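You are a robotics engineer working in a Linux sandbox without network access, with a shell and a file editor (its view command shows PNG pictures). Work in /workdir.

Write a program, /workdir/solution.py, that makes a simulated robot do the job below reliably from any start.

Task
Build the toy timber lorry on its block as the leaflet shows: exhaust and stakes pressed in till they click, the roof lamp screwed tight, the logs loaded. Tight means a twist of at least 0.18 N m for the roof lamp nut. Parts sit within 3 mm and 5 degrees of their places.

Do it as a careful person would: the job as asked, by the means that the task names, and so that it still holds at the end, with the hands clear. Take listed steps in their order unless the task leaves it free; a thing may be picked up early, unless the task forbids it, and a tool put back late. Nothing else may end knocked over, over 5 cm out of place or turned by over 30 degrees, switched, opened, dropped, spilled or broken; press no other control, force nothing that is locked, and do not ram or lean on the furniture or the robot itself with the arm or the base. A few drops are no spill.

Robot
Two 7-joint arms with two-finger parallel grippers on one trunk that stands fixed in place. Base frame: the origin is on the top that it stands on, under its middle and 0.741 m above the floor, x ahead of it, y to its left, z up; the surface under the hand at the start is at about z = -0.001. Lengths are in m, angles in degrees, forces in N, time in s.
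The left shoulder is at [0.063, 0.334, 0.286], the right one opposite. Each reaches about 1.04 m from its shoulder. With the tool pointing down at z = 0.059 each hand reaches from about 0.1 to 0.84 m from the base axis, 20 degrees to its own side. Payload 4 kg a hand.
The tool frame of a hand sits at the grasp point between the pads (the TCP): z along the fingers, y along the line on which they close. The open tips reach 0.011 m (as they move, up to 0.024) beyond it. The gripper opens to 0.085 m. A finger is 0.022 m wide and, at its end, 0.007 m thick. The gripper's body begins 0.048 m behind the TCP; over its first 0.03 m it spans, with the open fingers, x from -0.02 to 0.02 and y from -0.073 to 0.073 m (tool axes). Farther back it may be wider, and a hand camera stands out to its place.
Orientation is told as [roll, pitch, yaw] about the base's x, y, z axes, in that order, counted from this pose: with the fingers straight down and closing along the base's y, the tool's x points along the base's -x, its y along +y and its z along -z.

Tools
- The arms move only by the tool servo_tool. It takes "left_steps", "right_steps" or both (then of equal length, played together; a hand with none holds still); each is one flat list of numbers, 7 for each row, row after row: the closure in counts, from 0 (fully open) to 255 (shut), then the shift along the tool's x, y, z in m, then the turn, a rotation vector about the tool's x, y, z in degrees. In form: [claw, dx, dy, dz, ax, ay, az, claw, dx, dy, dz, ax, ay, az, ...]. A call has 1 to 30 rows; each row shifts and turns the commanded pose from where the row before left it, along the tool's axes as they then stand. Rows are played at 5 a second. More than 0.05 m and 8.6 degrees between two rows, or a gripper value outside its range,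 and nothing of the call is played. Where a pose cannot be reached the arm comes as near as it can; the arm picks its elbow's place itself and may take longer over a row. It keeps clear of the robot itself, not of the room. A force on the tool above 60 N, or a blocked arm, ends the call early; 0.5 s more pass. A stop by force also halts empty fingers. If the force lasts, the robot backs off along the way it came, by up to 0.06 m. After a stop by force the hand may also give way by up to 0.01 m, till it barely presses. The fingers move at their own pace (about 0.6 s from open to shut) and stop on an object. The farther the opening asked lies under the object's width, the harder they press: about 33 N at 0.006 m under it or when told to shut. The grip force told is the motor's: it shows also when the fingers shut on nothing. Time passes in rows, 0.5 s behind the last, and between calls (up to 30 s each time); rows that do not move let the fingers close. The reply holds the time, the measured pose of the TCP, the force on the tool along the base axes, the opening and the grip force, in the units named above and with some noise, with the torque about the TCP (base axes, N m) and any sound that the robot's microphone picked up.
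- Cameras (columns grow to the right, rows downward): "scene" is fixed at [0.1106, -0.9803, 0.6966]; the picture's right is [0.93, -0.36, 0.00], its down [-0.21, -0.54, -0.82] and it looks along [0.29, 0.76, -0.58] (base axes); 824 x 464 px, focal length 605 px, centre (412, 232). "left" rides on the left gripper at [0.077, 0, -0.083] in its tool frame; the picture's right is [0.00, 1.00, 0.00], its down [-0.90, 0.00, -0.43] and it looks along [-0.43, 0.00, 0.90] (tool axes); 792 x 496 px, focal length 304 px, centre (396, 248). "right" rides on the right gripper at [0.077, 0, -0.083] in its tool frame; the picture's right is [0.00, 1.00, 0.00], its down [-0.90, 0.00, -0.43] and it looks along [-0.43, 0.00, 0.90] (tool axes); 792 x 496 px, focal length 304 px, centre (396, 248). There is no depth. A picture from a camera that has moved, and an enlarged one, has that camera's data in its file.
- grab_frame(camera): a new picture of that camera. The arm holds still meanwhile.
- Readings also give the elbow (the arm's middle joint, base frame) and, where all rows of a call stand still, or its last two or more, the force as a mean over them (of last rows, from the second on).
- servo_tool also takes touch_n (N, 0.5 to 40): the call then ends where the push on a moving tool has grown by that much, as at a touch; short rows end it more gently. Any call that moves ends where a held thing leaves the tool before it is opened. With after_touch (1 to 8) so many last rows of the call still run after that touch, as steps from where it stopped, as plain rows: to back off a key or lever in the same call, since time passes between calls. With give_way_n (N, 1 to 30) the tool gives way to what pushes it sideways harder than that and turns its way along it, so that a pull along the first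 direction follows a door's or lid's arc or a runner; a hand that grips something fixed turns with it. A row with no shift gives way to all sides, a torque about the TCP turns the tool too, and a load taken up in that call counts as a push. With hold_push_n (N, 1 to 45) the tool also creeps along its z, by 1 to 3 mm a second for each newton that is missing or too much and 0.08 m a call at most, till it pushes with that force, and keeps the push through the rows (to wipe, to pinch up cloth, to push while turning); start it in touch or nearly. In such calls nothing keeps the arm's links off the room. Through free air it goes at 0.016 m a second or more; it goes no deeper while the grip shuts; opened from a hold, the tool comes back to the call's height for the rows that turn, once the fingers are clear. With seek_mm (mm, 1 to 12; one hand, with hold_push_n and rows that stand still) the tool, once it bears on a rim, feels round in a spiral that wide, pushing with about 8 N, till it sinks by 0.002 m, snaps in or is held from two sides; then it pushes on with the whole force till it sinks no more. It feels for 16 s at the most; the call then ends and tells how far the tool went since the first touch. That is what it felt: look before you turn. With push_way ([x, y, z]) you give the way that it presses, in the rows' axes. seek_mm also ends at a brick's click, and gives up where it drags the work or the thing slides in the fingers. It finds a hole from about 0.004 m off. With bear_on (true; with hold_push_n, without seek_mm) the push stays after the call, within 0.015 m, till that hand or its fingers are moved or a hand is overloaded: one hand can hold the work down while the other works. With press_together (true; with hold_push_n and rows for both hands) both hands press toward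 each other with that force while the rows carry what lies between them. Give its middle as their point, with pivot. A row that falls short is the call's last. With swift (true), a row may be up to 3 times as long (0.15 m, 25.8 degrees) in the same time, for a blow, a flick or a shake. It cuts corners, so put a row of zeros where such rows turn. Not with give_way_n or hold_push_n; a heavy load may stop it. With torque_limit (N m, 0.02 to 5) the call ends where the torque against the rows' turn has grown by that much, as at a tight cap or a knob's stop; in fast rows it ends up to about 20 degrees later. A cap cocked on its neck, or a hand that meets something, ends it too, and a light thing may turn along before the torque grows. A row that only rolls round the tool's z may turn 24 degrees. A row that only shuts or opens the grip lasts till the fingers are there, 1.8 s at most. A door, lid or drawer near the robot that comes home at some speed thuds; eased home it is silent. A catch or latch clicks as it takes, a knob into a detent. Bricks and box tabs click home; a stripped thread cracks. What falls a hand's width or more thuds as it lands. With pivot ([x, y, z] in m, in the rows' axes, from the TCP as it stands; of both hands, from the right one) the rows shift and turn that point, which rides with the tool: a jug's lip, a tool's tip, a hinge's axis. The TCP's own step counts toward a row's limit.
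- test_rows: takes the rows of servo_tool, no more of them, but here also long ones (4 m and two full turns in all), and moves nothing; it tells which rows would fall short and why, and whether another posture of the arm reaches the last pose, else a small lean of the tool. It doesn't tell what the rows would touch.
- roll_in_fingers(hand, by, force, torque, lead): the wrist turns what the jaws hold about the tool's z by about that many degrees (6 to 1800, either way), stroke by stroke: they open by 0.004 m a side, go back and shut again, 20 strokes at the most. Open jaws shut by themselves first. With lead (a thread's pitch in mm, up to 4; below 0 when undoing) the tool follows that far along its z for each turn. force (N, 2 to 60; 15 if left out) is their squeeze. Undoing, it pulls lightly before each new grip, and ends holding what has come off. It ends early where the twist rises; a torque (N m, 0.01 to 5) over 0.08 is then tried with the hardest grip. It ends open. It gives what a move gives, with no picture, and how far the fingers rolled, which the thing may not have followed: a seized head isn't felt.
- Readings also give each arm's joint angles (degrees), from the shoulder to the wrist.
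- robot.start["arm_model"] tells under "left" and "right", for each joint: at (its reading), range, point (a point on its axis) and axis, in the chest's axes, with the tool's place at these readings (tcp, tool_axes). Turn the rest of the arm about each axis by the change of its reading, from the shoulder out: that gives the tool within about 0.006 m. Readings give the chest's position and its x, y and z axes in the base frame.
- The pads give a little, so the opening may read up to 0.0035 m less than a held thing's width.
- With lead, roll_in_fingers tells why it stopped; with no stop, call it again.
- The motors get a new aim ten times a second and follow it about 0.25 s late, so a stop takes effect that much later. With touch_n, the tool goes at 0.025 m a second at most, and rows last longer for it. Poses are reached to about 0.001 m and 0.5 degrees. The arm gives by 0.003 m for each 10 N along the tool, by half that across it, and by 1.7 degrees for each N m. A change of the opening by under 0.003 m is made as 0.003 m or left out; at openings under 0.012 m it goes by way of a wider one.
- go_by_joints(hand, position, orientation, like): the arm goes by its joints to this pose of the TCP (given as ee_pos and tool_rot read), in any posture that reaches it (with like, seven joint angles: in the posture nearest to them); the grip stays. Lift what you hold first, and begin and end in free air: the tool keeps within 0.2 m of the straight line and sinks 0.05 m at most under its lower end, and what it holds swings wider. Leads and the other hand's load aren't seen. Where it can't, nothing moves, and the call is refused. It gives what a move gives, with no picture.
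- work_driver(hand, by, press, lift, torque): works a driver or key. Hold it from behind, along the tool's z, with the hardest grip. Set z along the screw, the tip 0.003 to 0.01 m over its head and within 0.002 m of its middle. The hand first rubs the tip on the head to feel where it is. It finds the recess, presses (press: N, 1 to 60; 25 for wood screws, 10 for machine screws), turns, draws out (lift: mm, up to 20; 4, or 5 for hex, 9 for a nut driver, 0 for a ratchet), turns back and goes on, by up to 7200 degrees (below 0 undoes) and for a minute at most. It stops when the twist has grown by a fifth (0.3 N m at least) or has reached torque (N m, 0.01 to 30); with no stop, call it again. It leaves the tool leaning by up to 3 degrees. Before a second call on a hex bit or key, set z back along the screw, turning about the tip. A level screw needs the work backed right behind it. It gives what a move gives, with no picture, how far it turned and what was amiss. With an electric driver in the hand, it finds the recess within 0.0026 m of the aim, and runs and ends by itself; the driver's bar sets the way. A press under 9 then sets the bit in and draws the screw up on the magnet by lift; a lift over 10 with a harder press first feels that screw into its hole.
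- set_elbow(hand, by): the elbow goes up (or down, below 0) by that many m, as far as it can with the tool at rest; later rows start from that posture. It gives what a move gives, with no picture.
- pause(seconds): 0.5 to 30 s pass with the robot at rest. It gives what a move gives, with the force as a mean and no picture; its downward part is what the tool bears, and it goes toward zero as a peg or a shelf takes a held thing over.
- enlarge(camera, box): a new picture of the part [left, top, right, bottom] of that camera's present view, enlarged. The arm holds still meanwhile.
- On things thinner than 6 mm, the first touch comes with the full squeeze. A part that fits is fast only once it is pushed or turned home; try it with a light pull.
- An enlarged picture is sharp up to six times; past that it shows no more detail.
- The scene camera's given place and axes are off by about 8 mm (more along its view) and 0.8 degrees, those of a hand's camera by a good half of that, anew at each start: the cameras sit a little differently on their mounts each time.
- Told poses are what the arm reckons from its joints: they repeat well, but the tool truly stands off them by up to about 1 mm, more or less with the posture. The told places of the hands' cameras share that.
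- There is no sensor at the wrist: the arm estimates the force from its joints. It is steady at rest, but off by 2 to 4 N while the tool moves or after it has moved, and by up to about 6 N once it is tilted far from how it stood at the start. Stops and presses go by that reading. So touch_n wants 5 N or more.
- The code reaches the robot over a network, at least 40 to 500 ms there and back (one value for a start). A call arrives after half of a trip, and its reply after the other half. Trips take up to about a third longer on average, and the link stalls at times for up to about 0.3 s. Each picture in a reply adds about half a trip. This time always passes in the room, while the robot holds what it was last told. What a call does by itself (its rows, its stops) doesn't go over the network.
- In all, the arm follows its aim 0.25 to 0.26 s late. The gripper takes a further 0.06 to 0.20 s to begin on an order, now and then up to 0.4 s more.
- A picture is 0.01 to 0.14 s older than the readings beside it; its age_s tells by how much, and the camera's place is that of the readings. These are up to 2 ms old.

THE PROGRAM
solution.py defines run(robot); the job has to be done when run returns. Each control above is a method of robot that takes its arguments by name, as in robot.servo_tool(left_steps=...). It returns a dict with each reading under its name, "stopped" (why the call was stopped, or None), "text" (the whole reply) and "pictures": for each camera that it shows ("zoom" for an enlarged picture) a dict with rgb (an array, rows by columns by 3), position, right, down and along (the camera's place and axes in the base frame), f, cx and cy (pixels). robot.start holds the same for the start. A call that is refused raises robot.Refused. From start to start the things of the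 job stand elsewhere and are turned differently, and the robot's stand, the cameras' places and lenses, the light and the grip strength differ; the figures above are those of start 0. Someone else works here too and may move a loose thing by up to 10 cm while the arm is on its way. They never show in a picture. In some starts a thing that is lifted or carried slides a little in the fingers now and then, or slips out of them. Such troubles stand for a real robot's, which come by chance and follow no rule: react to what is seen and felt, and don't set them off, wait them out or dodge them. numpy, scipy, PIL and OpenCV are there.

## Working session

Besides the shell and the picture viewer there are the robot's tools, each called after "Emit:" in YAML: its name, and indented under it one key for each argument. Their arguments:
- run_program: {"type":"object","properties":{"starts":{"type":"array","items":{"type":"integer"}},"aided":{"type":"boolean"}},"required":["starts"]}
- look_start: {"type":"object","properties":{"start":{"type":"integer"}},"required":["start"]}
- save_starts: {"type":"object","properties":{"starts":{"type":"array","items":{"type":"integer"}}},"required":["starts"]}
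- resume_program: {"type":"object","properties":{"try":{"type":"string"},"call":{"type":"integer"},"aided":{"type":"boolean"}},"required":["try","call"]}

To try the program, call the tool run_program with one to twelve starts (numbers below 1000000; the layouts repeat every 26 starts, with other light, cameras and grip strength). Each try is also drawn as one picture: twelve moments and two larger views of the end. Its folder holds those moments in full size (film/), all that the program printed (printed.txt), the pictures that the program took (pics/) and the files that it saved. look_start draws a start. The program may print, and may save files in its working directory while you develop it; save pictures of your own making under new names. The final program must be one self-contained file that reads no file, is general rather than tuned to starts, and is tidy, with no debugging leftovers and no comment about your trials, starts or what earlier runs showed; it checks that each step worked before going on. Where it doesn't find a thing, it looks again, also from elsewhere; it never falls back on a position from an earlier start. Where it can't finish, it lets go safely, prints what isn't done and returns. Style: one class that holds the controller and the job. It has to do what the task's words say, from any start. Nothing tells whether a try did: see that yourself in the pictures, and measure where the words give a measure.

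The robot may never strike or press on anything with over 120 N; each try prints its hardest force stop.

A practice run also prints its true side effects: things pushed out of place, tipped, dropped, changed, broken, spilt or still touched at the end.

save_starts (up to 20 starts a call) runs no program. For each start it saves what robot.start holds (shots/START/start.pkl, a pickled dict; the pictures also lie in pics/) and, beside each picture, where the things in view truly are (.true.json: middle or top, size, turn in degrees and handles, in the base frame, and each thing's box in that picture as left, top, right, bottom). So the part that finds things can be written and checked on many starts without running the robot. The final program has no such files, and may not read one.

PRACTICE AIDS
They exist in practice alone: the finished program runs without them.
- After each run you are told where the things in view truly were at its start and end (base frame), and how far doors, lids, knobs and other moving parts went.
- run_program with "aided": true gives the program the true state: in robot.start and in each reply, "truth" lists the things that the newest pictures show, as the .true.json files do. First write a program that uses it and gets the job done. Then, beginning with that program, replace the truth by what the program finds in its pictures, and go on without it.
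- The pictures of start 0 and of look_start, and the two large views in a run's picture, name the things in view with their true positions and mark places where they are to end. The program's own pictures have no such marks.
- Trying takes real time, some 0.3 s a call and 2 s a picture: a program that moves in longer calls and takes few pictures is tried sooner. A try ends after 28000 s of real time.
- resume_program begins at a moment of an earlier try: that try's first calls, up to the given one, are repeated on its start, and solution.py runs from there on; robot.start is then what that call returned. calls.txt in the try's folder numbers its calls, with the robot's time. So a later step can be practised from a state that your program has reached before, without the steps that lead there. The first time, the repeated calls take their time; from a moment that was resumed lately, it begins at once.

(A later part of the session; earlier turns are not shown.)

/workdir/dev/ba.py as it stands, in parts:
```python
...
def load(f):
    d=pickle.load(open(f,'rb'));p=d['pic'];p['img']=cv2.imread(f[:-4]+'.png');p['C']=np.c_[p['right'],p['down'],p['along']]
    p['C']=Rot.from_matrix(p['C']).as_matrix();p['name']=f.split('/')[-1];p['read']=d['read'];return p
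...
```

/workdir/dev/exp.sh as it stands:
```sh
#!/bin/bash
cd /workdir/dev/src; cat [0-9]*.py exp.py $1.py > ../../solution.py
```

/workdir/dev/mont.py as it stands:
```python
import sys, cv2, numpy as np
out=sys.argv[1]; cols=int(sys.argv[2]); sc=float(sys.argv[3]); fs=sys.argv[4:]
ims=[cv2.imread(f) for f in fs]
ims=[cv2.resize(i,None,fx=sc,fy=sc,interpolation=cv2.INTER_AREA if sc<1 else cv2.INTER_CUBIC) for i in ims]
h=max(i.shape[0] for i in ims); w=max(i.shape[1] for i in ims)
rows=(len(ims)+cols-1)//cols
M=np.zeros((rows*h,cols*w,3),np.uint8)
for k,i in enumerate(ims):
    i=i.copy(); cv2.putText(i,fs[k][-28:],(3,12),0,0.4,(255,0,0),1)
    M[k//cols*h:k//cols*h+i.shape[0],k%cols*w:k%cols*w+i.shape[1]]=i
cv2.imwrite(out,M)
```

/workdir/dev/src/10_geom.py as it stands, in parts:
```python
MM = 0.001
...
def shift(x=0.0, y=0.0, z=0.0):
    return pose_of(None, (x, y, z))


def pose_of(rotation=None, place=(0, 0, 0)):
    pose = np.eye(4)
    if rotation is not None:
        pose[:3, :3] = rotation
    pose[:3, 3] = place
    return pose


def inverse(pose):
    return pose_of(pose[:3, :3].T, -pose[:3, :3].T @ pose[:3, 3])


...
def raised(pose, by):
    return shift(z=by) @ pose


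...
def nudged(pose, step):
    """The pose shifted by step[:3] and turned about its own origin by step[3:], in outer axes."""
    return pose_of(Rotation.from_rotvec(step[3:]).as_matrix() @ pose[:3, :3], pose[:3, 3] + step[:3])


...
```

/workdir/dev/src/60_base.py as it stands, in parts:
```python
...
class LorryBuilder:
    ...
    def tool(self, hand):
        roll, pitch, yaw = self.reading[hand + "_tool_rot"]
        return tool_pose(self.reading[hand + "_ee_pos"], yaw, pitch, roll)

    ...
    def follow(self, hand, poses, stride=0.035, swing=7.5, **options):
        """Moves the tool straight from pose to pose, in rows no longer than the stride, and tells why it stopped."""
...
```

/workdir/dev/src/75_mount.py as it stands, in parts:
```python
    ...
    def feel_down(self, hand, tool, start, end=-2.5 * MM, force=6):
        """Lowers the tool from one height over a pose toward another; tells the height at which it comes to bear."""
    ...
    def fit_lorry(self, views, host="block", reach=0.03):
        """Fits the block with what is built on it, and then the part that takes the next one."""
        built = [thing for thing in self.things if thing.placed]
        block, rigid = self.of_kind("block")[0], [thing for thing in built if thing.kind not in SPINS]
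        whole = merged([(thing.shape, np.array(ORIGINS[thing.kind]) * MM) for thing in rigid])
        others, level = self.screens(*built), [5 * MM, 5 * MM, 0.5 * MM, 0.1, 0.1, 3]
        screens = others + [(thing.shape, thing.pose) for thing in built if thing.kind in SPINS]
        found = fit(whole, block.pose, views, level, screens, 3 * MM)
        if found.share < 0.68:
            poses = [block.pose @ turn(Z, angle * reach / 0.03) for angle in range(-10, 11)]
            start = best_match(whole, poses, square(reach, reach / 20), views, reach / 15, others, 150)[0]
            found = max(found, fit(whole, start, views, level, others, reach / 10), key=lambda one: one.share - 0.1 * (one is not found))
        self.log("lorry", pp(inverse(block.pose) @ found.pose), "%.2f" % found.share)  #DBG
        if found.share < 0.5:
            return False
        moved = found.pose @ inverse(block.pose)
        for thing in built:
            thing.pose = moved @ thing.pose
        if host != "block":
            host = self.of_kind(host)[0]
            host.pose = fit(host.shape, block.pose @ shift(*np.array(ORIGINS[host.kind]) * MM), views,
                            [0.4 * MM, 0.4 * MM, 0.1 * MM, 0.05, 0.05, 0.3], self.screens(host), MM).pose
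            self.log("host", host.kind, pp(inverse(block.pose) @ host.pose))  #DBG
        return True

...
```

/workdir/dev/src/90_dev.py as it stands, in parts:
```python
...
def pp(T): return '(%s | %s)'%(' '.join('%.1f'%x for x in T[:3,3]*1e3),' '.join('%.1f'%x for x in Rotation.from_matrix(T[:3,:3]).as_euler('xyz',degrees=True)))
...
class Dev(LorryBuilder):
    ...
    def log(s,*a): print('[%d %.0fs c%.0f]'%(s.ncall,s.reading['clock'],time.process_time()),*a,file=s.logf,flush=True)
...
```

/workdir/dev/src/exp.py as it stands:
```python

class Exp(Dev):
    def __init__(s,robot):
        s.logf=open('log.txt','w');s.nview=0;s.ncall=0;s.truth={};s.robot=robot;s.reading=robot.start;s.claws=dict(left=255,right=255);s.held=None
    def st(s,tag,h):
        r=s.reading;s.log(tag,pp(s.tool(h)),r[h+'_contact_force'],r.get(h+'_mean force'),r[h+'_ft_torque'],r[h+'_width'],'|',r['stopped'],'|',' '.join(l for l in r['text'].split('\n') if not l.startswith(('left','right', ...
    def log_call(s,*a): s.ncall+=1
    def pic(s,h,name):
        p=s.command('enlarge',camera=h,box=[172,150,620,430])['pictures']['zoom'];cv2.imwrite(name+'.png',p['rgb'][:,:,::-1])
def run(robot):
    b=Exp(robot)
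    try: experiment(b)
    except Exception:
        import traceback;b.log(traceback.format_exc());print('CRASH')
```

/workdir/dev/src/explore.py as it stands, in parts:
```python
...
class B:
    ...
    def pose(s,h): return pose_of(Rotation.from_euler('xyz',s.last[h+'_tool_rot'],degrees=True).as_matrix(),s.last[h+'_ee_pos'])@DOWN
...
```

Emit:
run_program:
  starts: [2]
  aided: true

```text
start 2: the program ran to its end; ended at 1042 s after 592 calls; force stops 0; side effects: none; picture: runs/015_start2/film.png
truly, at the start (base frame, m): building block middle [0.329, -0.007, 0.023], turned -92.0 degrees; lorry underframe middle [0.434, -0.012, 0.053], turned 82.0 degrees; lorry wheel set middle [0.371, 0.177, 0.027], turned -50.0 degrees; lorry wheel set middle [0.412, 0.382, 0.027], turned -86.0 degrees; lorry wheel set middle [0.208, 0.341, 0.027], turned -174.0 degrees; lorry deck middle [0.222, -0.004, 0.014], turned -92.0 degrees; lorry bonnet middle [0.161, 0.169, 0.013], turned 12.0 degrees; lorry cab middle [0.476, 0.216, 0.031], turned -73.0 degrees; toy log middle [0.379, -0.381, 0.012], turned -33.0 degrees; toy log middle [0.122, -0.049, 0.002], turned 52.0 degrees; toy log middle [0.499, -0.291, 0.012], turned -130.0 degrees; roof lamp nut middle [0.267, 0.382, 0.016], turned -30.0 degrees; yellow log stake middle [0.244, -0.189, 0.031], turned -92.0 degrees; yellow log stake middle [0.243, -0.233, 0.031], turned -92.0 degrees; yellow log stake middle [0.242, -0.277, 0.031], turned -92.0 degrees; yellow log stake middle [0.24, -0.321, 0.031], turned -92.0 degrees
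truly, at the end (base frame, m): building block middle [0.329, -0.007, 0.023], turned -92.0 degrees; lorry underframe middle [0.33, -0.007, 0.083], turned -92.0 degrees; lorry wheel set middle [0.331, 0.065, 0.049], turned -91.0 degrees; lorry wheel set middle [0.327, -0.089, 0.049], turned -91.0 degrees; lorry wheel set middle [0.328, -0.038, 0.049], turned -91.0 degrees; lorry deck middle [0.33, -0.007, 0.066], turned -92.0 degrees; lorry bonnet middle [0.332, 0.089, 0.082], turned -91.0 degrees; lorry cab middle [0.331, 0.039, 0.095], turned -91.0 degrees; toy log middle [0.379, -0.381, 0.012], turned -33.0 degrees; toy log middle [0.122, -0.049, 0.002], turned 52.0 degrees; toy log middle [0.499, -0.291, 0.012], turned -130.0 degrees; roof lamp nut middle [0.331, 0.043, 0.14], turned -80.0 degrees; yellow log stake middle [0.352, -0.028, 0.083], turned -23.0 degrees; yellow log stake middle [0.306, -0.026, 0.083], turned 4.0 degrees; yellow log stake middle [0.448, 0.002, 0.029], turned -78.0 degrees; yellow log stake middle [0.24, -0.321, 0.031], turned -92.0 degrees
CRASH
```

```bash
cd /workdir; cat > dev/lg.sh <<'E'
#!/bin/bash
# lg.sh RUN from-pattern [n]
grep -v '^\(left\|right\|chest\|clock\)' /workdir/runs/$1/log.txt | sed -n "/$2/,\$p" | grep -v 'TOUCH' | grep -v "${4:-zzzz}" | cut -c1-${W:-200} | head -${3:-80}
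E
chmod +x dev/lg.sh; dev/lg.sh 015_start2 'STEP deck' 150 'plan \|host \|lorry (\|in hand'
```

```text
[166 323s c23] === STEP deck [0.    0.    0.052]
[173 341s c24] refit deck (221.3 -3.2 4.0 | 0.0 -0.0 88.6) share 0.90 colour 0.83 [(198, 0), (158, 0), (80, 0), (29, 0)] err [-0.7  0.8  0.5] yaw 1 tilt 0
[177 346s c25] refit deck (221.3 -3.8 3.3 | 0.0 -0.0 88.5) share 0.92 colour 0.68 [(389, 0)] err [-0.7  0.2 -0.2] yaw 0 tilt 0
[182 355s c25] gripped deck width 57.9 of 58.0 off (0.2 0.6 -0.3 | -0.1 -0.2 -0.1) 30.4
[194 372s c25]   > servo_tool | stopped in row 18 (right hand): the force on the tool changed by as much as was asked | 
[194 372s c25]   down (0.3 0.3 -65.6 | 0.0 0.1 0.0) [2.5, -0.9, 2.7]
[197 376s c25]   > servo_tool | stopped in row 6 (right hand): the force on the tool changed by as much as was asked | 
[197 376s c25]   down (-0.3 0.7 -65.4 | 0.0 0.1 0.0) [-0.6, -0.9, 3.3]
[200 380s c25]   > servo_tool | stopped in row 6 (right hand): the force on the tool changed by as much as was asked | 
[200 380s c25]   down (-0.3 0.6 -65.5 | 0.1 0.3 0.0) [2.0, 0.1, 3.0]
[203 384s c25]   > servo_tool | stopped in row 5 (right hand): the force on the tool changed by as much as was asked | 
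[203 384s c25]   down (-0.1 0.4 -64.7 | 0.1 0.3 0.0) [0.4, 0.8, 0.6]
[206 388s c25]   > servo_tool | stopped in row 5 (right hand): the force on the tool changed by as much as was asked | 
[206 388s c25]   down (0.6 0.8 -65.5 | -0.1 -0.1 0.2) [1.2, 1.9, 1.8]
[209 392s c25]   > servo_tool | stopped in row 6 (right hand): the force on the tool changed by as much as was asked | 
[209 392s c25]   down (-0.2 0.5 -65.4 | -0.2 -0.1 0.0) [-0.2, -0.3, 2.7]
[220 408s c26]   > servo_tool | stopped in row 17 (right hand): the force on the tool changed by as much as was asked | 
[220 408s c26]   down (-0.7 0.1 -65.4 | -0.1 0.3 -0.0) [0.4, 0.9, 4.0]
[224 421s c26]   > servo_tool | stopped in row 17 (right hand): the force on the tool changed by as much as was asked | 
[224 421s c26]   down (-0.3 0.9 -0.7 | -0.1 -0.0 -0.0) [1.6, -0.2, 3.1]
[231 428s c26] PLACED deck (0.2 0.0 1.0 | 0.1 0.0 0.0) 0.95
[231 428s c26] === STEP exhaust [ 0.009 -0.019  0.054]
[238 443s c26] refit exhaust (475.0 288.8 5.0 | 0.0 0.0 -91.6) share 0.91 colour 0.74 [(46, 0), (18, 0)] 
[241 447s c26] refit exhaust (474.7 289.3 5.0 | 0.0 -0.0 -91.6) share 0.94 colour 0.84 [(97, 0)] 
[245 454s c26] gripped exhaust width 14.1 of 14.0 off (0.4 0.3 -0.6 | -0.1 0.1 -0.3) 30.4
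[257 474s c27]   > servo_tool | stopped in row 10 (left hand): the force on the tool changed by as much as was asked | 
[257 474s c27]   down (0.2 -0.2 -9.2 | -0.0 -0.1 -0.3) [0.4, -0.2, 1.4]
[257 474s c27]   rim error -0.8
[261 480s c27]   > servo_tool | stopped in row 9 (left hand): the force on the tool changed by as much as was asked | 
[261 480s c27]   down (0.1 -0.3 -8.7 | 0.1 -0.0 -0.2) [0.9, 0.4, 0.9]
[264 485s c27]   > servo_tool | stopped in row 14 (left hand): the force on the tool changed by as much as was asked | 
[264 485s c27]   down (0.3 -0.7 -1.1 | -0.2 0.4 0.3) [1.1, 0.4, 1.2]
[265 486s c27]   push 2 (-0.0 -0.3 -0.9 | -0.0 0.4 0.3) [1.2, 0.5, 6.1] 
[266 488s c27]   HEARD ['heard: snap']
[266 488s c27]   push 5 (-0.4 -0.0 0.2 | 0.1 0.4 0.2) [0.8, 3.4, 17.4] heard: snap
[272 494s c27] PLACED exhaust (0.1 0.3 -0.6 | -0.4 -0.1 0.0) 0.89
[272 494s c27] === STEP bonnet [0.096 0.    0.064]
[279 517s c27] refit bonnet (164.0 169.4 -1.3 | -0.1 -15.3 11.7) share 0.90 colour 0.91 [(90, 8), (68, 0), (68, 0), (54, 0), (54, 1)] err [ 0.1 -0.1 -0.7] yaw 180 tilt 16
[282 524s c28] refit bonnet (163.6 169.2 -1.6 | -0.1 15.3 -168.4) share 0.98 colour 0.87 [(137, 9), (109, 15), (117, 134), (94, 139), (113, 204)] err [-1.7 -0.7 -1.4] yaw -0 tilt 16
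[285 532s c29] refit bonnet (164.0 169.0 -1.1 | 0.1 15.3 -168.3) share 0.96 colour 0.90 [(122, 13)] err [-1.3 -0.9 -0.9] yaw -0 tilt 16
[289 539s c29] gripped bonnet width 44.0 of 43.9 off (-0.1 0.3 -0.4 | -0.1 -0.1 0.1) 30.2
[302 558s c29]   > servo_tool | stopped in row 9 (right hand): the force on the tool changed by as much as was asked | 
[302 558s c29]   down (1.7 -0.4 -6.2 | -0.3 0.0 -0.1) [-0.3, 0.0, 3.1]
[305 564s c29]   down (-1.4 0.0 0.6 | 0.1 -0.1 0.5) [-0.1, -0.6, 7.2]
[312 571s c29] PLACED bonnet (-0.3 0.4 -0.3 | -0.6 0.3 -0.2) 0.90
[312 571s c29] === STEP cab [0.045 0.    0.064]
[317 577s c31] refit cab (474.9 215.8 2.2 | -0.0 0.0 107.0) share 0.97 colour 0.86 [(104, 25), (76, 181), (20, 203), (4, 454), (3, 2648)] err [-1.1 -0.2 -1.8] yaw -0 tilt 0
[321 582s c31] refit cab (475.0 215.5 2.4 | -0.0 0.0 107.0) share 0.97 colour 0.87 [(204, 42)] err [-1.  -0.5 -1.6] yaw 0 tilt 0
[325 590s c31] gripped cab width 56.8 of 57.2 off (-0.6 -0.0 0.1 | 0.0 0.2 -0.1) 31.2
[337 608s c31]   > servo_tool | stopped in row 20 (right hand): the force on the tool changed by as much as was asked | 
[337 608s c31]   down (0.9 -0.4 -52.0 | 0.1 0.0 0.2) [-0.9, 0.4, 2.5]
[340 612s c31]   > servo_tool | stopped in row 6 (right hand): the force on the tool changed by as much as was asked | 
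[340 612s c31]   down (0.4 0.0 -52.1 | 0.1 -0.1 -0.3) [-1.5, 0.9, 2.5]
[343 616s c31]   > servo_tool | stopped in row 6 (right hand): the force on the tool changed by as much as was asked | 
[343 616s c31]   down (0.4 0.7 -52.0 | 0.1 -0.1 0.2) [1.5, -0.9, 4.4]
[346 620s c31]   > servo_tool | stopped in row 6 (right hand): the force on the tool changed by as much as was asked | 
[346 620s c31]   down (0.4 -0.4 -52.1 | -0.1 0.1 0.1) [-0.5, -1.0, 2.6]
[349 624s c31]   > servo_tool | stopped in row 6 (right hand): the force on the tool changed by as much as was asked | 
[349 624s c31]   down (0.3 0.1 -52.1 | -0.2 0.0 0.2) [0.9, 0.8, 2.6]
[352 628s c31]   > servo_tool | stopped in row 6 (right hand): the force on the tool changed by as much as was asked | 
[352 628s c31]   down (0.1 -0.3 -52.0 | -0.2 0.0 0.2) [-0.3, 0.5, 2.8]
[363 644s c32]   > servo_tool | stopped in row 19 (right hand): the force on the tool changed by as much as was asked | 
[363 644s c32]   down (0.6 0.3 -52.2 | 0.0 0.2 0.2) [-0.4, 1.2, 2.7]
[366 648s c32]   > servo_tool | stopped in row 5 (right hand): the force on the tool changed by as much as was asked | 
[366 648s c32]   down (-0.2 0.5 -52.1 | -0.1 0.1 -0.3) [1.7, 0.5, 1.2]
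[369 652s c32]   > servo_tool | stopped in row 4 (right hand): the force on the tool changed by as much as was asked | 
[369 652s c32]   down (0.2 0.0 -52.3 | 0.1 0.1 -0.3) [0.1, -0.6, 4.5]
[372 656s c32]   > servo_tool | stopped in row 7 (right hand): the force on the tool changed by as much as was asked | 
[372 656s c32]   down (0.4 -0.6 -52.4 | -0.2 0.2 0.2) [1.2, 0.5, 2.4]
[375 660s c32]   > servo_tool | stopped in row 7 (right hand): the force on the tool changed by as much as was asked | 
[375 660s c32]   down (-0.0 0.6 -52.3 | -0.2 -0.1 -0.2) [0.0, 1.0, 4.2]
[378 664s c32]   > servo_tool | stopped in row 6 (right hand): the force on the tool changed by as much as was asked | 
[378 664s c32]   down (0.1 0.3 -52.4 | 0.0 0.1 0.0) [-0.9, 2.3, 3.8]
[381 668s c32]   > servo_tool | stopped in row 7 (right hand): the force on the tool changed by as much as was asked | 
[381 668s c32]   down (0.4 0.2 -52.3 | -0.1 0.1 0.0) [2.9, -0.8, 0.4]
[384 672s c32]   > servo_tool | stopped in row 6 (right hand): the force on the tool changed by as much as was asked | 
[384 672s c32]   down (0.7 -0.1 -52.4 | -0.3 0.3 0.0) [1.1, 1.7, 1.7]
[387 676s c32]   > servo_tool | stopped in row 7 (right hand): the force on the tool changed by as much as was asked | 
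[387 676s c32]   down (0.6 0.0 -52.2 | -0.1 0.2 0.0) [0.8, -0.2, 3.4]
[390 681s c32]   > servo_tool | stopped in row 6 (right hand): the force on the tool changed by as much as was asked | 
[390 681s c32]   down (0.7 -0.1 -52.6 | 0.0 -0.1 0.0) [1.6, 0.5, 2.3]
[393 685s c32]   > servo_tool | stopped in row 7 (right hand): the force on the tool changed by as much as was asked | 
[393 685s c32]   down (0.6 -0.6 -52.1 | -0.3 0.5 -0.1) [-1.1, 2.4, 1.9]
[396 689s c32]   > servo_tool | stopped in row 6 (right hand): the force on the tool changed by as much as was asked | 
[396 689s c32]   down (-0.2 0.1 -52.3 | -0.1 -0.1 -0.1) [0.4, -4.0, 3.2]
[407 705s c32]   > servo_tool | stopped in row 19 (right hand): the force on the tool changed by as much as was asked | 
[407 705s c32]   down (0.6 0.1 -52.4 | -0.0 0.0 0.3) [-0.1, 0.4, 3.6]
[410 708s c32]   > servo_tool | stopped in row 5 (right hand): the force on the tool changed by as much as was asked | 
[410 708s c32]   down (0.9 0.7 -52.4 | -0.0 0.0 0.3) [3.0, -1.6, 3.1]
[413 713s c32]   > servo_tool | stopped in row 7 (right hand): the force on the tool changed by as much as was asked | 
[413 713s c32]   down (0.5 -0.2 -52.6 | -0.0 -0.2 -0.1) [0.3, -0.7, 1.6]
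[416 717s c32]   > servo_tool | stopped in row 5 (right hand): the force on the tool changed by as much as was asked | 
[416 717s c32]   down (-0.2 -0.5 -52.6 | -0.0 0.3 0.4) [0.8, -1.7, 4.0]
[419 721s c32]   > servo_tool | stopped in row 6 (right hand): the force on the tool changed by as much as was asked | 
[419 721s c32]   down (1.0 0.4 -52.7 | 0.1 -0.3 -0.1) [1.7, -2.5, 2.6]
[423 732s c32]   > servo_tool | stopped in row 6 (right hand): the force on the tool changed by as much as was asked | 
[423 732s c32]   down (0.4 -0.1 -7.1 | -0.2 -0.1 -0.1) [-0.2, -0.2, 1.9]
[426 737s c32]   > servo_tool | stopped in row 13 (right hand): the force on the tool changed by as much as was asked | 
[426 737s c32]   down (-0.0 0.1 0.6 | -0.2 -0.1 -0.1) [0.9, -0.7, 3.4]
[433 744s c32] PLACED cab (-0.4 -0.4 -0.4 | 0.2 0.2 0.1) 0.94
[433 744s c32] === STEP nut [0.05  0.    0.118]
[438 754s c36] refit nut (266.5 382.3 3.0 | -0.0 0.0 0.0) share 0.98 colour 0.57 [(20, 0), (13, 0), (-2, 0), (-5, 0), (-11, 0)] err [-0.5  0.3 -1. ] yaw -150 tilt 0
[441 758s c37] refit nut (266.7 382.1 2.8 | -0.0 0.0 0.0) share 0.99 colour 0.63 [(40, 0)] err [-0.3  0.1 -1.2] yaw -150 tilt 0
[445 766s c38] gripped nut width 29.6 of 30.0 off (-0.2 -0.3 0.2 | -0.3 0.1 0.3) 30.7
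[457 785s c38]   > servo_tool | stopped in row 10 (right hand): the force on the tool changed by as much as was asked | 
[457 785s c38]   down (2.0 0.4 -7.9 | 0.3 0.2 -0.3) [-0.7, -0.5, 3.6]
[458 821s c38]   > roll_in_fingers | the grip shut on nothing | 
[458 821s c38] clock: 820.6
fingers rolled: 260.0
strokes: 2
stopped: the grip shut on nothing
[463 826s c38] PLACED nut (-1.9 0.7 0.9 | -0.2 -1.6 0.0) 0.84
[463 826s c38] === STEP stake [-0.02  -0.023  0.054]
[471 849s c39] refit stake (244.4 -190.2 5.0 | 0.0 0.0 -91.6) share 0.99 colour 0.88 [(34, 0), (14, 0)] err [ 0.4 -1.2 -1. ] yaw -180 tilt 0
[474 853s c39] refit stake (244.0 -190.0 5.0 | 0.0 -0.0 -91.6) share 0.98 colour 0.91 [(66, 0)] err [-0. -1. -1.] yaw -180 tilt 0
[478 860s c39] gripped stake width 11.5 of 12.0 off (0.2 0.4 -0.2 | 0.0 0.2 0.0) 30.4
[490 877s c39]   > servo_tool | stopped in row 9 (left hand): the force on the tool changed by as much as was asked | 
[490 877s c39]   down (0.5 -0.1 -11.7 | -0.0 0.5 0.1) [0.6, -0.5, -0.2]
[490 877s c39]   rim error 1.8
[494 882s c39]   > servo_tool | stopped in row 8 (left hand): the force on the tool changed by as much as was asked | 
[494 882s c39]   down (-0.1 0.2 -8.1 | 0.3 0.2 0.1) [1.0, -0.5, -0.2]
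[495 885s c39]   push 2 (0.3 0.3 -0.8 | 0.3 0.1 0.1) [-0.4, 0.1, 4.3] 
[496 886s c39]   push 5 (0.2 0.5 -0.5 | 0.2 -0.0 0.1) [-1.2, 1.4, 13.6] 
[497 888s c39]   HEARD ['heard: snap']
[497 888s c39]   push 8 (-0.4 0.8 4.3 | 0.2 -0.0 0.1) [-1.4, 4.6, 21.3] heard: snap
[503 894s c39] PLACED stake (0.4 -0.2 -0.2 | -0.4 -0.2 -0.0) 0.99
[503 894s c39] === STEP stake [-0.02   0.023  0.054]
[507 902s c40] refit stake (242.4 -233.8 4.7 | 0.0 -0.0 -91.6) share 0.96 colour 0.92 [(31, 0), (12, 0)] err [-0.6 -0.8 -1.3] yaw -180 tilt 0
[510 905s c40] refit stake (242.8 -233.6 4.8 | 0.0 -0.0 -91.6) share 0.96 colour 0.91 [(63, 0)] err [-0.2 -0.6 -1.2] yaw -180 tilt 0
[514 912s c40] gripped stake width 11.5 of 12.0 off (-0.5 -0.1 -0.3 | 0.0 -0.0 0.3) 30.7
[526 928s c41]   > servo_tool | stopped in row 8 (left hand): the force on the tool changed by as much as was asked | 
[526 928s c41]   down (-0.6 -0.0 -11.7 | 0.1 -0.1 0.0) [0.7, -0.8, 0.8]
[526 928s c41]   rim error 1.9
[530 936s c41]   > servo_tool | stopped in row 16 (left hand): the force on the tool changed by as much as was asked | 
[530 936s c41]   down (-0.7 -0.1 -0.9 | -0.0 0.4 -0.1) [1.3, -0.1, 2.3]
[531 937s c41]   push 2 (-0.9 0.1 -0.8 | -0.0 0.4 -0.1) [0.5, 1.0, 8.0] 
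[532 938s c41]   HEARD ['heard: snap']
[532 938s c41]   push 5 (-0.9 0.0 0.3 | -0.2 0.3 -0.1) [-1.6, 3.8, 18.6] heard: snap
[538 944s c41] PLACED stake (-0.5 0.2 0.2 | 0.1 0.5 0.0) 0.96
[538 944s c41] === STEP stake [-0.094 -0.023  0.054]
[542 952s c41] refit stake (241.2 -277.7 4.7 | -0.0 -0.0 -91.6) share 0.96 colour 0.91 [(31, 0), (13, 0)] err [-0.8 -0.7 -1.3] yaw -180 tilt 0
[545 956s c41] refit stake (241.7 -277.5 4.9 | -0.0 -0.0 -91.6) share 0.97 colour 0.90 [(64, 0)] err [-0.2 -0.5 -1.1] yaw -180 tilt 0
[549 963s c41] gripped stake width 12.0 of 12.0 off (0.3 -0.2 -0.7 | -0.3 0.3 -0.1) 30.9
[562 977s c42] TROUBLE the block is not where it was
[564 980s c42] put down at (447.7 1.5 2.7 | -0.0 0.0 -51.6) tool (446.9 2.7 49.5 | -179.9 -1.6 -51.6)
[571 992s c42]   > servo_tool | stopped in row 11 (left hand): the force on the tool changed by as much as was asked | 
[571 992s c42]   down (-0.1 0.1 -2.1 | 0.1 0.3 -0.1) [2.0, -1.3, 0.6]
[592 1041s c45] Traceback (most recent call last):
  File "solution.py", line 1804, in carry_out
    self.mount(step)
```

View /workdir/runs/015_start2/film.png

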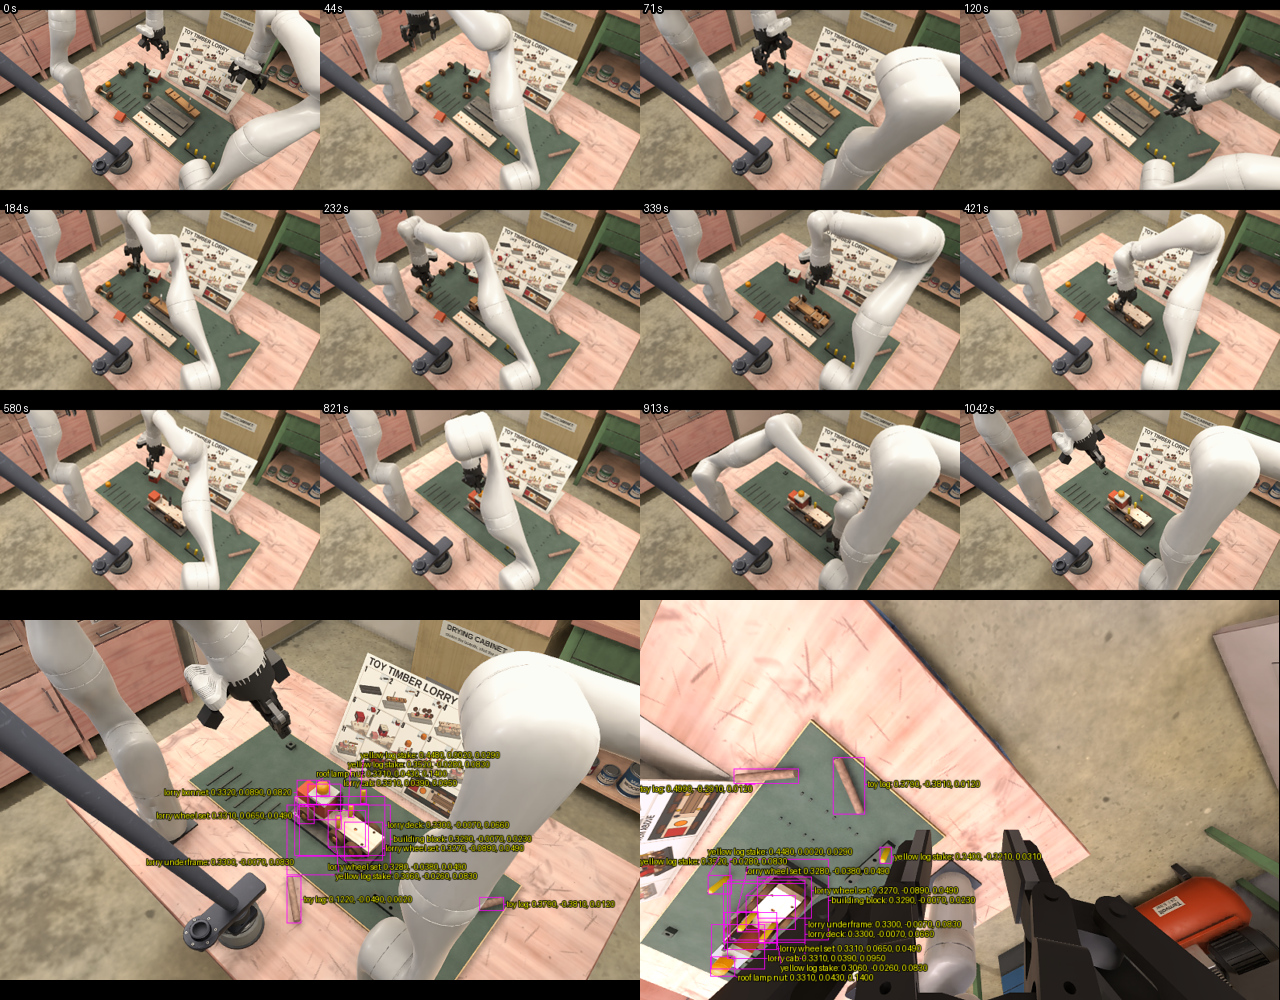

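```bash
cd /workdir; ls -l --time-style=full-iso runs/015_start2/{v000.png,log.txt,film.png} solution.py | cut -c30-; sed -n '/^\[458 821s c38\] clock/,/PLACED/p' runs/015_start2/log.txt | grep -v '^left'| cut -c1-200; dev/lg.sh 015_start2 '^\[549' 40; cd runs/015_start2; ls v*.png | tail -1; python - <<'E'
import pickle,glob
for f in sorted(glob.glob('v*.pkl'))[-26:]:
    d=pickle.load(open(f,'rb'));print(f[:4],round(d['read']['clock']),end=' | ')
E
```

```text
837 1970-01-01 00:00:00.000000000 +0000 runs/015_start2/film.png
482 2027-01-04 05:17:54.841472562 +0000 runs/015_start2/log.txt
256 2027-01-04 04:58:04.933422373 +0000 runs/015_start2/v000.png
105 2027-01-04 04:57:19.349420451 +0000 solution.py
[458 821s c38] clock: 820.6
right_ee_pos: [0.3203, 0.051, 0.1746]
right_tool_rot: [13.5, -2.8, -151.4]
right_contact_force: [1.9, -2.4, 1.5]
right_mean force: [2.02, -1.95, 1.59]
right_ft_torque: [0.43, 0.32, 0.16]
right_width: 0.0
right_grip_force: 24.8
right_joint angles: [75.0, 35.3, 21.3, 86.1, -1.6, 69.4, -26.9]
right_elbow: [0.1289, -0.0951, 0.6279]
chest position: [-0.0, -0.0001, 0.2859]
chest axes: [[1.0, 0.0, 0.0], [0.0, 1.0, 0.0], [0.0, 0.0, 1.0]]
fingers rolled: 260.0
strokes: 2
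stopped: the grip shut on nothing
[463 826s c38] PLACED nut (-1.9 0.7 0.9 | -0.2 -1.6 0.0) 0.84
[549 963s c41] gripped stake width 12.0 of 12.0 off (0.3 -0.2 -0.7 | -0.3 0.3 -0.1) 30.9
[554 969s c41] in hand stake (1.7 0.1 -2.8 | -0.1 0.0 -0.0) 0.92
[554 969s c41] lorry (-0.1 0.1 1.0 | 0.2 0.2 -0.2) 0.90
[554 969s c41] host deck (-0.5 0.6 46.3 | -0.0 -0.0 -0.2)
[558 973s c41] in hand stake (-0.2 0.0 0.2 | 0.1 -1.1 -0.0) 0.96
[558 973s c41] lorry (1.7 0.5 1.5 | 0.4 0.4 0.2) 0.82
[558 973s c41] host deck (0.0 -0.1 36.8 | -0.0 0.0 -0.1)
[562 977s c42] in hand stake (0.3 -0.0 -0.4 | -0.1 -0.6 -0.0) 0.94
[562 977s c42] lorry (5.8 -2.2 0.9 | 0.2 0.8 -0.1) 0.48
[562 977s c42] TROUBLE the block is not where it was
[564 980s c42] put down at (447.7 1.5 2.7 | -0.0 0.0 -51.6) tool (446.9 2.7 49.5 | -179.9 -1.6 -51.6)
[568 985s c42] in hand stake (-0.7 -0.0 0.5 | -0.2 0.6 -0.0) 0.90
[571 992s c42]   > servo_tool | stopped in row 11 (left hand): the force on the tool changed by as much as was asked | 
[571 992s c42]   down (-0.1 0.1 -2.1 | 0.1 0.3 -0.1) [2.0, -1.3, 0.6]
[583 1016s c44] lorry (-0.7 1.6 0.6 | 0.3 0.0 -0.3) 0.31
[592 1041s c45] lorry (-1.5 0.1 0.3 | 0.1 0.1 -0.4) 0.41
[592 1041s c45] Traceback (most recent call last):
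  File "solution.py", line 1804, in carry_out
    self.mount(step)
    ~~~~~~~~~~^^^^^^
  File "solution.py", line 1790, in mount
    tool = self.insert(hand, step, inverse(self.seat(step)) @ plan.goal)
  File "solution.py", line 1713, in insert
    tool, enough = self.line_up(hand, step, spin), 3 * MM
                   ~~~~~~~~~~~~^^^^^^^^^^^^^^^^^^
  File "solution.py", line 1676, in line_up
    self.sight_seat(hand, step, views)
    ~~~~~~~~~~~~~~~^^^^^^^^^^^^^^^^^^^
  File "solution.py", line 1662, in sight_seat
    raise Misplaced("the block is not where it was")
<run_path>.Misplaced: the block is not where it was

During handling of the above exception, another exception occurred:

Traceback (most recent call last):
  File "solution.py", line 1861, in run
    try: b.build()
         ~~~~~~~^^
  File "solution.py", line 1821, in build
    self.carry_out(step)
v083.png
v058 744 | v059 754 | v060 758 | v061 776 | v062 780 | v063 826 | v064 849 | v065 853 | v066 868 | v067 872 | v068 894 | v069 902 | v070 905 | v071 920 | v072 924 | v073 944 | v074 952 | v075 956 | v076 969 | v077 973 | v078 977 | v079 985 | v080 1010 | v081 1016 | v082 1025 | v083 1041 | 
```

```bash
cd /workdir; grep 'host deck\|plan nut\|plan stake\|in hand stake\|in hand nut' runs/015_start2/log.txt | tail -32 | cut -c1-170; ls runs/015_start2/film; cd runs/015_start2;  python ../../dev/mont.py ../../dev/m.png 3 0.6 v062.png v063.png film/*821* v076.png v077.png v078.png
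```

```text
[356 632s c31] host deck (0.0 -0.0 52.0 | 0.0 -0.0 -0.2)
[360 636s c32] host deck (0.2 0.1 52.1 | 0.0 -0.0 -0.1)
[400 694s c32] host deck (0.1 -0.0 52.0 | 0.0 -0.0 -0.2)
[404 698s c32] host deck (0.2 0.1 52.1 | 0.0 -0.0 -0.1)
[433 744s c35] plan nut right 152.3 grip (-5.5 0.0 30.5 | 180.0 -15.0 0.0) pick (262.5 378.2 33.1 | 179.1 -17.1 60.3) put (327.3 48.6 152.0 | -179.9 -14.9 -71.6) 44
[438 754s c37] plan nut right 152.0 grip (-5.5 0.0 30.5 | 180.0 -15.0 0.0) pick (264.6 377.2 33.4 | -180.0 -15.0 70.0) put (327.3 48.6 152.0 | -179.9 -14.9 -71.6) 44
[441 758s c38] plan nut right 151.8 grip (-5.5 0.0 30.5 | 180.0 -15.0 0.0) pick (264.8 376.9 33.3 | -180.0 -15.0 70.0) put (327.3 48.6 152.0 | -179.9 -14.9 -71.6) 44
[450 776s c38] in hand nut (-0.6 0.2 -0.1 | 0.5 1.1 0.1) 0.88
[454 780s c38] in hand nut (-0.2 0.2 0.1 | 0.5 -0.1 0.1) 0.81
[463 826s c38] plan stake left 0.5 grip (0.0 0.0 49.0 | 180.0 0.0 180.0) pick (244.3 -190.0 54.0 | -180.0 0.0 8.4) put (351.3 -27.0 105.5 | -179.9 0.2 78.5) 26
[471 849s c39] plan stake left 0.2 grip (0.0 0.0 49.0 | 180.0 0.0 180.0) pick (244.4 -190.2 54.1 | 180.0 -0.0 8.4) put (351.3 -27.0 105.5 | -179.9 0.2 78.5) 26
[474 853s c39] plan stake left 0.2 grip (0.0 0.0 49.0 | 180.0 0.0 180.0) pick (243.9 -190.0 54.0 | 180.0 -0.0 8.4) put (351.3 -27.0 105.5 | -179.9 0.2 78.5) 26
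[483 868s c39] in hand stake (0.9 0.2 -1.4 | 0.1 -0.2 -0.0) 0.90
[483 868s c39] host deck (0.1 -0.1 52.0 | 0.0 -0.0 -0.0)
[487 872s c39] in hand stake (0.1 0.0 -0.1 | -0.1 -0.3 -0.0) 0.92
[487 872s c39] host deck (0.1 -0.2 52.0 | 0.0 -0.0 -0.1)
[503 894s c40] plan stake left 0.6 grip (0.0 0.0 49.0 | 180.0 0.0 180.0) pick (243.2 -234.2 54.2 | -180.0 -0.0 -51.6) put (306.5 -26.9 106.3 | -179.7 0.2 48.4) 26
[507 902s c40] plan stake left 0.6 grip (0.0 0.0 49.0 | 180.0 0.0 180.0) pick (242.4 -233.8 53.7 | 180.0 -0.0 -51.6) put (306.5 -26.9 106.3 | -179.7 0.2 48.4) 26
[510 905s c40] plan stake left 0.6 grip (0.0 0.0 49.0 | 180.0 0.0 180.0) pick (242.8 -233.6 53.8 | 180.0 -0.0 -51.6) put (306.5 -26.9 106.3 | -179.7 0.2 48.4) 26
[519 920s c40] in hand stake (0.5 0.1 -1.4 | -0.1 -0.2 0.0) 0.82
[519 920s c40] host deck (0.1 -0.0 51.5 | 0.0 0.0 -0.1)
[523 924s c40] in hand stake (0.0 0.1 1.9 | 0.1 -0.0 -0.0) 0.92
[523 924s c40] host deck (0.0 -0.2 50.3 | 0.0 0.0 -0.0)
[538 944s c41] plan stake left 1.5 grip (0.0 0.0 49.0 | 180.0 0.0 0.0) pick (241.7 -276.1 53.9 | -180.0 0.1 -91.6) put (350.7 -102.2 105.5 | 180.0 0.3 -61.3) 26
[542 952s c41] plan stake left 1.5 grip (0.0 0.0 49.0 | 180.0 0.0 0.0) pick (241.2 -277.7 53.8 | 180.0 -0.0 -91.6) put (350.7 -102.2 105.5 | 180.0 0.3 -61.3) 26
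[545 956s c41] plan stake left 1.5 grip (0.0 0.0 49.0 | 180.0 0.0 0.0) pick (241.8 -277.5 54.0 | 180.0 -0.0 -91.6) put (350.7 -102.2 105.5 | 180.0 0.3 -61.3) 26
[554 969s c41] in hand stake (1.7 0.1 -2.8 | -0.1 0.0 -0.0) 0.92
[554 969s c41] host deck (-0.5 0.6 46.3 | -0.0 -0.0 -0.2)
[558 973s c41] in hand stake (-0.2 0.0 0.2 | 0.1 -1.1 -0.0) 0.96
[558 973s c41] host deck (0.0 -0.1 36.8 | -0.0 0.0 -0.1)
[562 977s c42] in hand stake (0.3 -0.0 -0.4 | -0.1 -0.6 -0.0) 0.94
[568 985s c42] in hand stake (-0.7 -0.0 0.5 | -0.2 0.6 -0.0) 0.90
00_0s.png
01_44s.png
02_71s.png
03_120s.png
04_184s.png
05_232s.png
06_339s.png
07_421s.png
08_580s.png
09_821s.png
10_913s.png
11_1042s.png
```

View /workdir/dev/m.png

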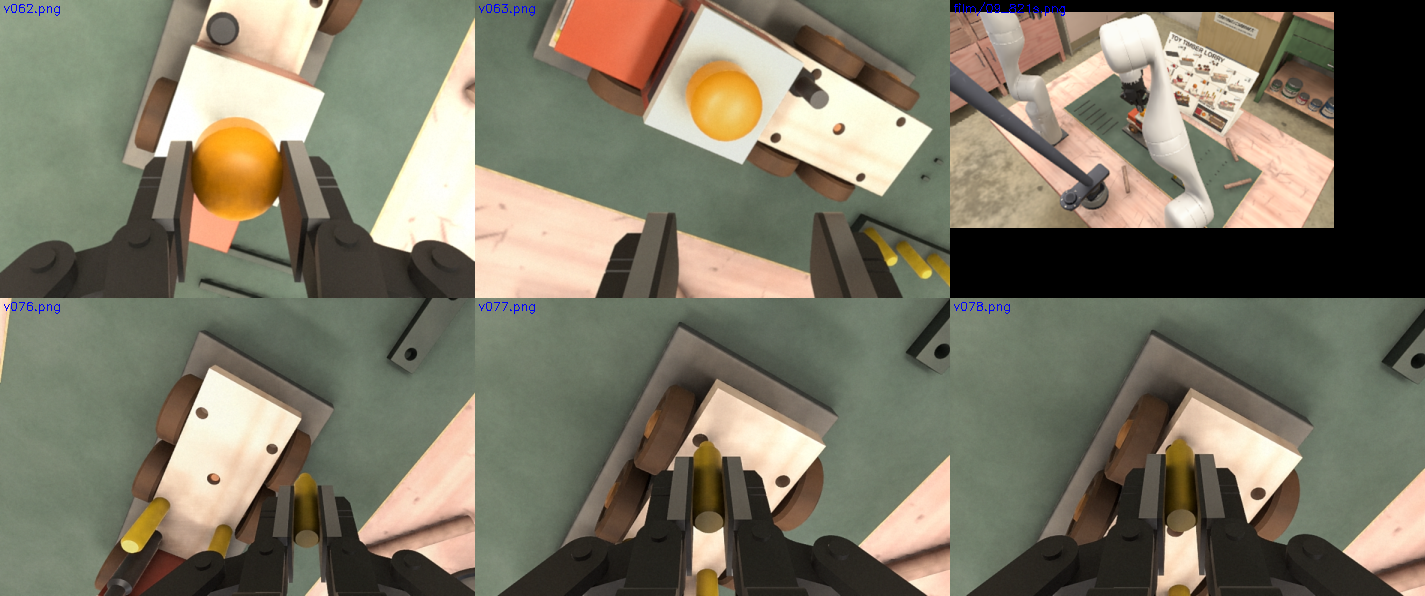

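```bash
cd /workdir/dev; cat > ed.py <<'E'
def sub(f,a,b,n=1):
    f='/workdir/dev/src/'+[x for x in __import__('os').listdir('/workdir/dev/src') if x.startswith(f)][0]
    s=open(f).read();assert s.count(a)>=1,(f,a[:80]);open(f,'w').write(s.replace(a,b,n))
def between(f,a,b,new):
    f='/workdir/dev/src/'+[x for x in __import__('os').listdir('/workdir/dev/src') if x.startswith(f)][0]
    s=open(f).read();i=s.index(a);j=s.index(b,i) if b else len(s);open(f,'w').write(s[:i]+new+s[j:])
E
python - <<'E'
from ed import *
sub('10','''    return pose_of(Rotation.from_rotvec(step[3:]).as_matrix() @ pose[:3, :3], pose[:3, 3] + step[:3])''','''    return pose_of((Rotation.from_rotvec(step[3:]) * Rotation.from_matrix(pose[:3, :3])).as_matrix(), pose[:3, 3] + step[:3])''')
sub('75','''        moved = found.pose @ inverse(block.pose)
''','''        moved = found.pose @ np.linalg.inv(block.pose)
''')
E
(python t22.py $(seq 0 2 25) > o1.txt &  python t22.py $(seq 1 2 25) > o2.txt; wait); sort -n o1.txt o2.txt
```

```text
0 9s undL0 wheR2 wheL1 wheL1 decL1 exhL0 bonR2 cabR2 nutR1 staL0 staL3 staL3 staR2 logR2 logR6 logR3
1 10s undL0 wheR2 wheR1 wheR1 decR6 exhL0 bonL1 cabL1 nutL2 staL0 staL0 staL0 staL0 logL1 logR7 logR6
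2 8s undL1 wheR2 wheR1 wheL1 decR3 exhL0 bonR0 cabL0 nutR153 staL0 staL0 staL0 staL0 logL2 logR7 logR3
3 8s undR0 wheR3 wheL1 wheL1 decR1 exhL0 bonL7 cabL1 nutL154 staL1 staL1 staL0 staL0 logL2 logL6 logL2
4 11s undL0 wheL2 wheL2 wheR1 decL3 exhR0 bonR0 cabR2 nutL1 staR4 staR3 staR2 staR2 logR8 logR7 logR3
5 8s undR1 wheR2 wheR2 wheL4 decL4 exhL1 bonL3 cabL5 nutL154 staL0 staL0 staL0 staL0 logL1 logR11 logL8
6 12s undL0 wheR2 wheR6 whe? dec**None(t12) exhR1 bonL1 cabL1 nut**41(t90) staL3 staL4 staR4 staR5 logR3 logR12 logR6
7 5s undR1 wheL3 wheR1 wheL1 decR2 exhR0 bonR1 cabR2 nut? staR0 staR0 staR1 staR3 logR5 logL19 logR2
8 8s undR0 wheL3 wheL2 wheL1 decR2 exhL0 bonL1 cabL0 nutL3 staL0 staL0 staL0 staL0 logL1 logL6 logL2
9 8s undR0 wheR2 wheR2 wheL1 dec**None(t12) exhL0 bonL1 cabL1 nutL2 staL0 staL0 staL0 staL0 logL2 logL7 log?
10 5s undL0 wheR2 wheR2 wheR2 decL2 exhL0 bonL0 cabL0 nut**37(t180) staL4 staL4 staR4 staR3 logR2 logR9 log?
11 4s undL0 wheR2 wheR2 whe? decL2 exhL1 bonR0 cabR0 nut? staL0 staL0 staL1 staL3 logR2 logL10 logR7
12 8s undL0 wheR2 wheL1 wheR1 decL5 exhL0 bonR1 cabL4 nutL1 staL0 staL0 staL0 staL0 logL1 logR6 logL2
13 7s undL0 wheL2 wheR1 wheR1 decL2 exhR0 bonL1 cabR0 nutR1 staL0 staL1 staL3 staR4 logL1 logR8 logL7
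14 8s undL0 wheR2 wheR1 wheR1 decL2 exhR0 bonR0 cabL1 nutR1 staL0 staL3 staL3 staR3 logR3 logR13 logL6
15 10s undR0 wheR2 wheR1 wheR3 decR4 exhL1 bonR0 cabL2 nutL2 staL0 staL0 staL0 staL0 logL1 logL6 logR2
16 47s undL0 wheR2 wheL1 whe? decL5 exhL0 bonR4 cabR0 nutL307 staL0 staL0 staL2 staL3 logR2 logR12 log**None(t34)
17 12s undL0 wheR2 wheR1 wheL2 decL3 exhL0 bonR0 cabL1 nutL1 staL0 staL0 staL0 staL1 logL2 logL7 logL6
18 8s undR0 wheR2 wheR1 wheR2 decR3 exhL1 bonR0 cabL0 nutR1 staL0 staL0 staL0 staL0 logL1 logL11 log?
19 9s undR0 wheR2 wheR1 wheL1 decR1 exhL0 bonL5 cabL1 nutL1 staL1 staL1 staL0 staL0 logL4 logL6 logL2
20 8s undR0 wheR2 wheL1 wheL1 decR2 exhL0 bonL2 cabL4 nutR3 staR1 staL1 staL0 staL0 logL2 logL7 logL2
21 8s undL0 wheR2 wheR1 wheL1 decL2 exhR0 bonR0 cabL0 nutR1 staL2 staL3 staR3 staR3 logR2 logL11 logR3
22 8s undL0 wheR2 wheR1 wheL2 decL4 exhL1 bonL1 cabR0 nutR1 staL0 staL0 staL0 sta? logL1 logR8 logR2
23 8s undR1 wheR2 wheL1 wheL1 decR2 exhL0 bonL5 cabR3 nutL1 staL0 staL0 staL0 staL0 logL2 logL6 logL2
24 8s undR0 wheR2 wheR1 wheL2 decR3 exhL0 bonR0 cabR0 nutL1 staL0 staL0 staL0 staL0 logL1 logL6 logR6
25 8s undL0 wheR2 wheR1 wheR2 decR3 exhL0 bonL1 cabR0 nutL2 staL0 staL0 staL0 staL0 logL1 logL6 logR7
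```

```bash
cd /workdir/dev; cat > src/e1.py <<'E'
def experiment(b):
    h='right';T=b.tool(h);b.st('start',h);b.pic(h,'a');S=raised(T,-.081)
    def rel(): return pp(inverse(S)@b.tool(h))+' '+str(b.reading[h+'_contact_force'])
    for k,(dx,dy) in enumerate([(.8,-.3),(1.2,0),(0,-1.2),(-1.8,0),(0,1.8),(.9,.9),(.6,-.8),(1.2,0)]):
        G=S@shift(dx*MM,dy*MM,0)
        z=b.feel_down(h,G,.068,.060)
        if z<.062: b.log('passed at once');continue
        C=raised(G,z-1.3*MM)
        for way in (X,Y):
            b.follow(h,[C]+[C@shift(*way*a*MM) for a in (1.5,-1.5,1.5,0)],.4*MM)
            b.log('  stroked',way,rel())
            z2=b.feel_down(h,G,z-1.3*MM,.060) if 0 else None
            b.follow(h,[raised(G,.060)],1*MM,touch_n=4);z2=b.tool(h)[2,3]-S[2,3]
            b.log('  then',rel())
            if z2<.062: b.log('PASSED');break
    b.pic(h,'b')
E
./exp.sh e1
```

```text
(no output)
```

Emit:
resume_program:
  try: "012_start2"
  call: 209

```text
start 2: the program ran to its end; ended at 385 s after 1 calls; force stops 0; side effects: tlorry deck is still touched; picture: runs/016_start2/film.png
truly, at the start (base frame, m): building block middle [0.329, -0.007, 0.023], turned -92.0 degrees; lorry underframe middle [0.434, -0.012, 0.053], turned 82.0 degrees; lorry wheel set middle [0.371, 0.177, 0.027], turned -50.0 degrees; lorry wheel set middle [0.412, 0.382, 0.027], turned -86.0 degrees; lorry wheel set middle [0.208, 0.341, 0.027], turned -174.0 degrees; lorry deck middle [0.222, -0.004, 0.014], turned -92.0 degrees; lorry bonnet middle [0.161, 0.169, 0.013], turned 12.0 degrees; lorry cab middle [0.476, 0.216, 0.031], turned -73.0 degrees; toy log middle [0.379, -0.381, 0.012], turned -33.0 degrees; toy log middle [0.122, -0.049, 0.002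], turned 52.0 degrees; toy log middle [0.499, -0.291, 0.012], turned -130.0 degrees; roof lamp nut middle [0.267, 0.382, 0.016], turned -30.0 degrees; yellow log stake middle [0.244, -0.189, 0.031], turned -92.0 degrees; yellow log stake middle [0.243, -0.233, 0.031], turned -92.0 degrees; yellow log stake middle [0.242, -0.277, 0.031], turned -92.0 degrees; yellow log stake middle [0.24, -0.321, 0.031], turned -92.0 degrees
truly, at the end (base frame, m): building block middle [0.329, -0.007, 0.023], turned -92.0 degrees; lorry underframe middle [0.329, -0.007, 0.083], turned -92.0 degrees; lorry wheel set middle [0.331, 0.065, 0.049], turned -92.0 degrees; lorry wheel set middle [0.325, -0.089, 0.049], turned -92.0 degrees; lorry wheel set middle [0.327, -0.037, 0.049], turned -92.0 degrees; lorry deck middle [0.329, -0.006, 0.148], turned -92.0 degrees; lorry bonnet middle [0.161, 0.169, 0.013], turned 12.0 degrees; lorry cab middle [0.476, 0.216, 0.031], turned -73.0 degrees; toy log middle [0.379, -0.381, 0.012], turned -33.0 degrees; toy log middle [0.122, -0.049, 0.002], turned 52.0 degrees; toy log middle [0.499, -0.291, 0.012], turned -130.0 degrees; roof lamp nut middle [0.267, 0.382, 0.016], turned -30.0 degrees; yellow log stake middle [0.244, -0.189, 0.031], turned -92.0 degrees; yellow log stake middle [0.243, -0.233, 0.031], turned -92.0 degrees; yellow log stake middle [0.242, -0.277, 0.031], turned -92.0 degrees; yellow log stake middle [0.24, -0.321, 0.031], turned -92.0 degrees
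CRASH
```

```bash
cd /workdir; cat runs/016_start2/log.txt
```

```text
[0 385s c0] start (328.6 9.9 159.1 | 179.9 -0.1 88.1) [-0.5, 0.3, 2.0] None [-0.11, -0.03, 0.13] 0.0579 | None | 
[0 385s c0] Traceback (most recent call last):
  File "solution.py", line 1869, in run
    try: experiment(b)
         ~~~~~~~~~~^^^
  File "solution.py", line 1873, in experiment
    h='right';T=b.tool(h);b.st('start',h);b.pic(h,'a');S=raised(T,-.081)
                                          ~~~~~^^^^^^^
  File "solution.py", line 1866, in pic
    p=s.command('enlarge',camera=h,box=[172,150,620,430])['pictures']['zoom'];cv2.imwrite(name+'.png',p['rgb'][:,:,::-1])
      ~~~~~~~~~^^^^^^^^^^^^^^^^^^^^^^^^^^^^^^^^^^^^^^^^^^
  File "solution.py", line 948, in command
    self.heard += " ".join(row for row in reply["text"].splitlines() if row.startswith("heard"))
    ^^^^^^^^^^
AttributeError: 'Exp' object has no attribute 'heard'. Did you mean: 'held'?
```

```bash
cd /workdir/dev; sed -i "s/s.held=None$/s.held=None;s.heard=''/" src/exp.py; ./exp.sh e1
```

```text
(no output)
```

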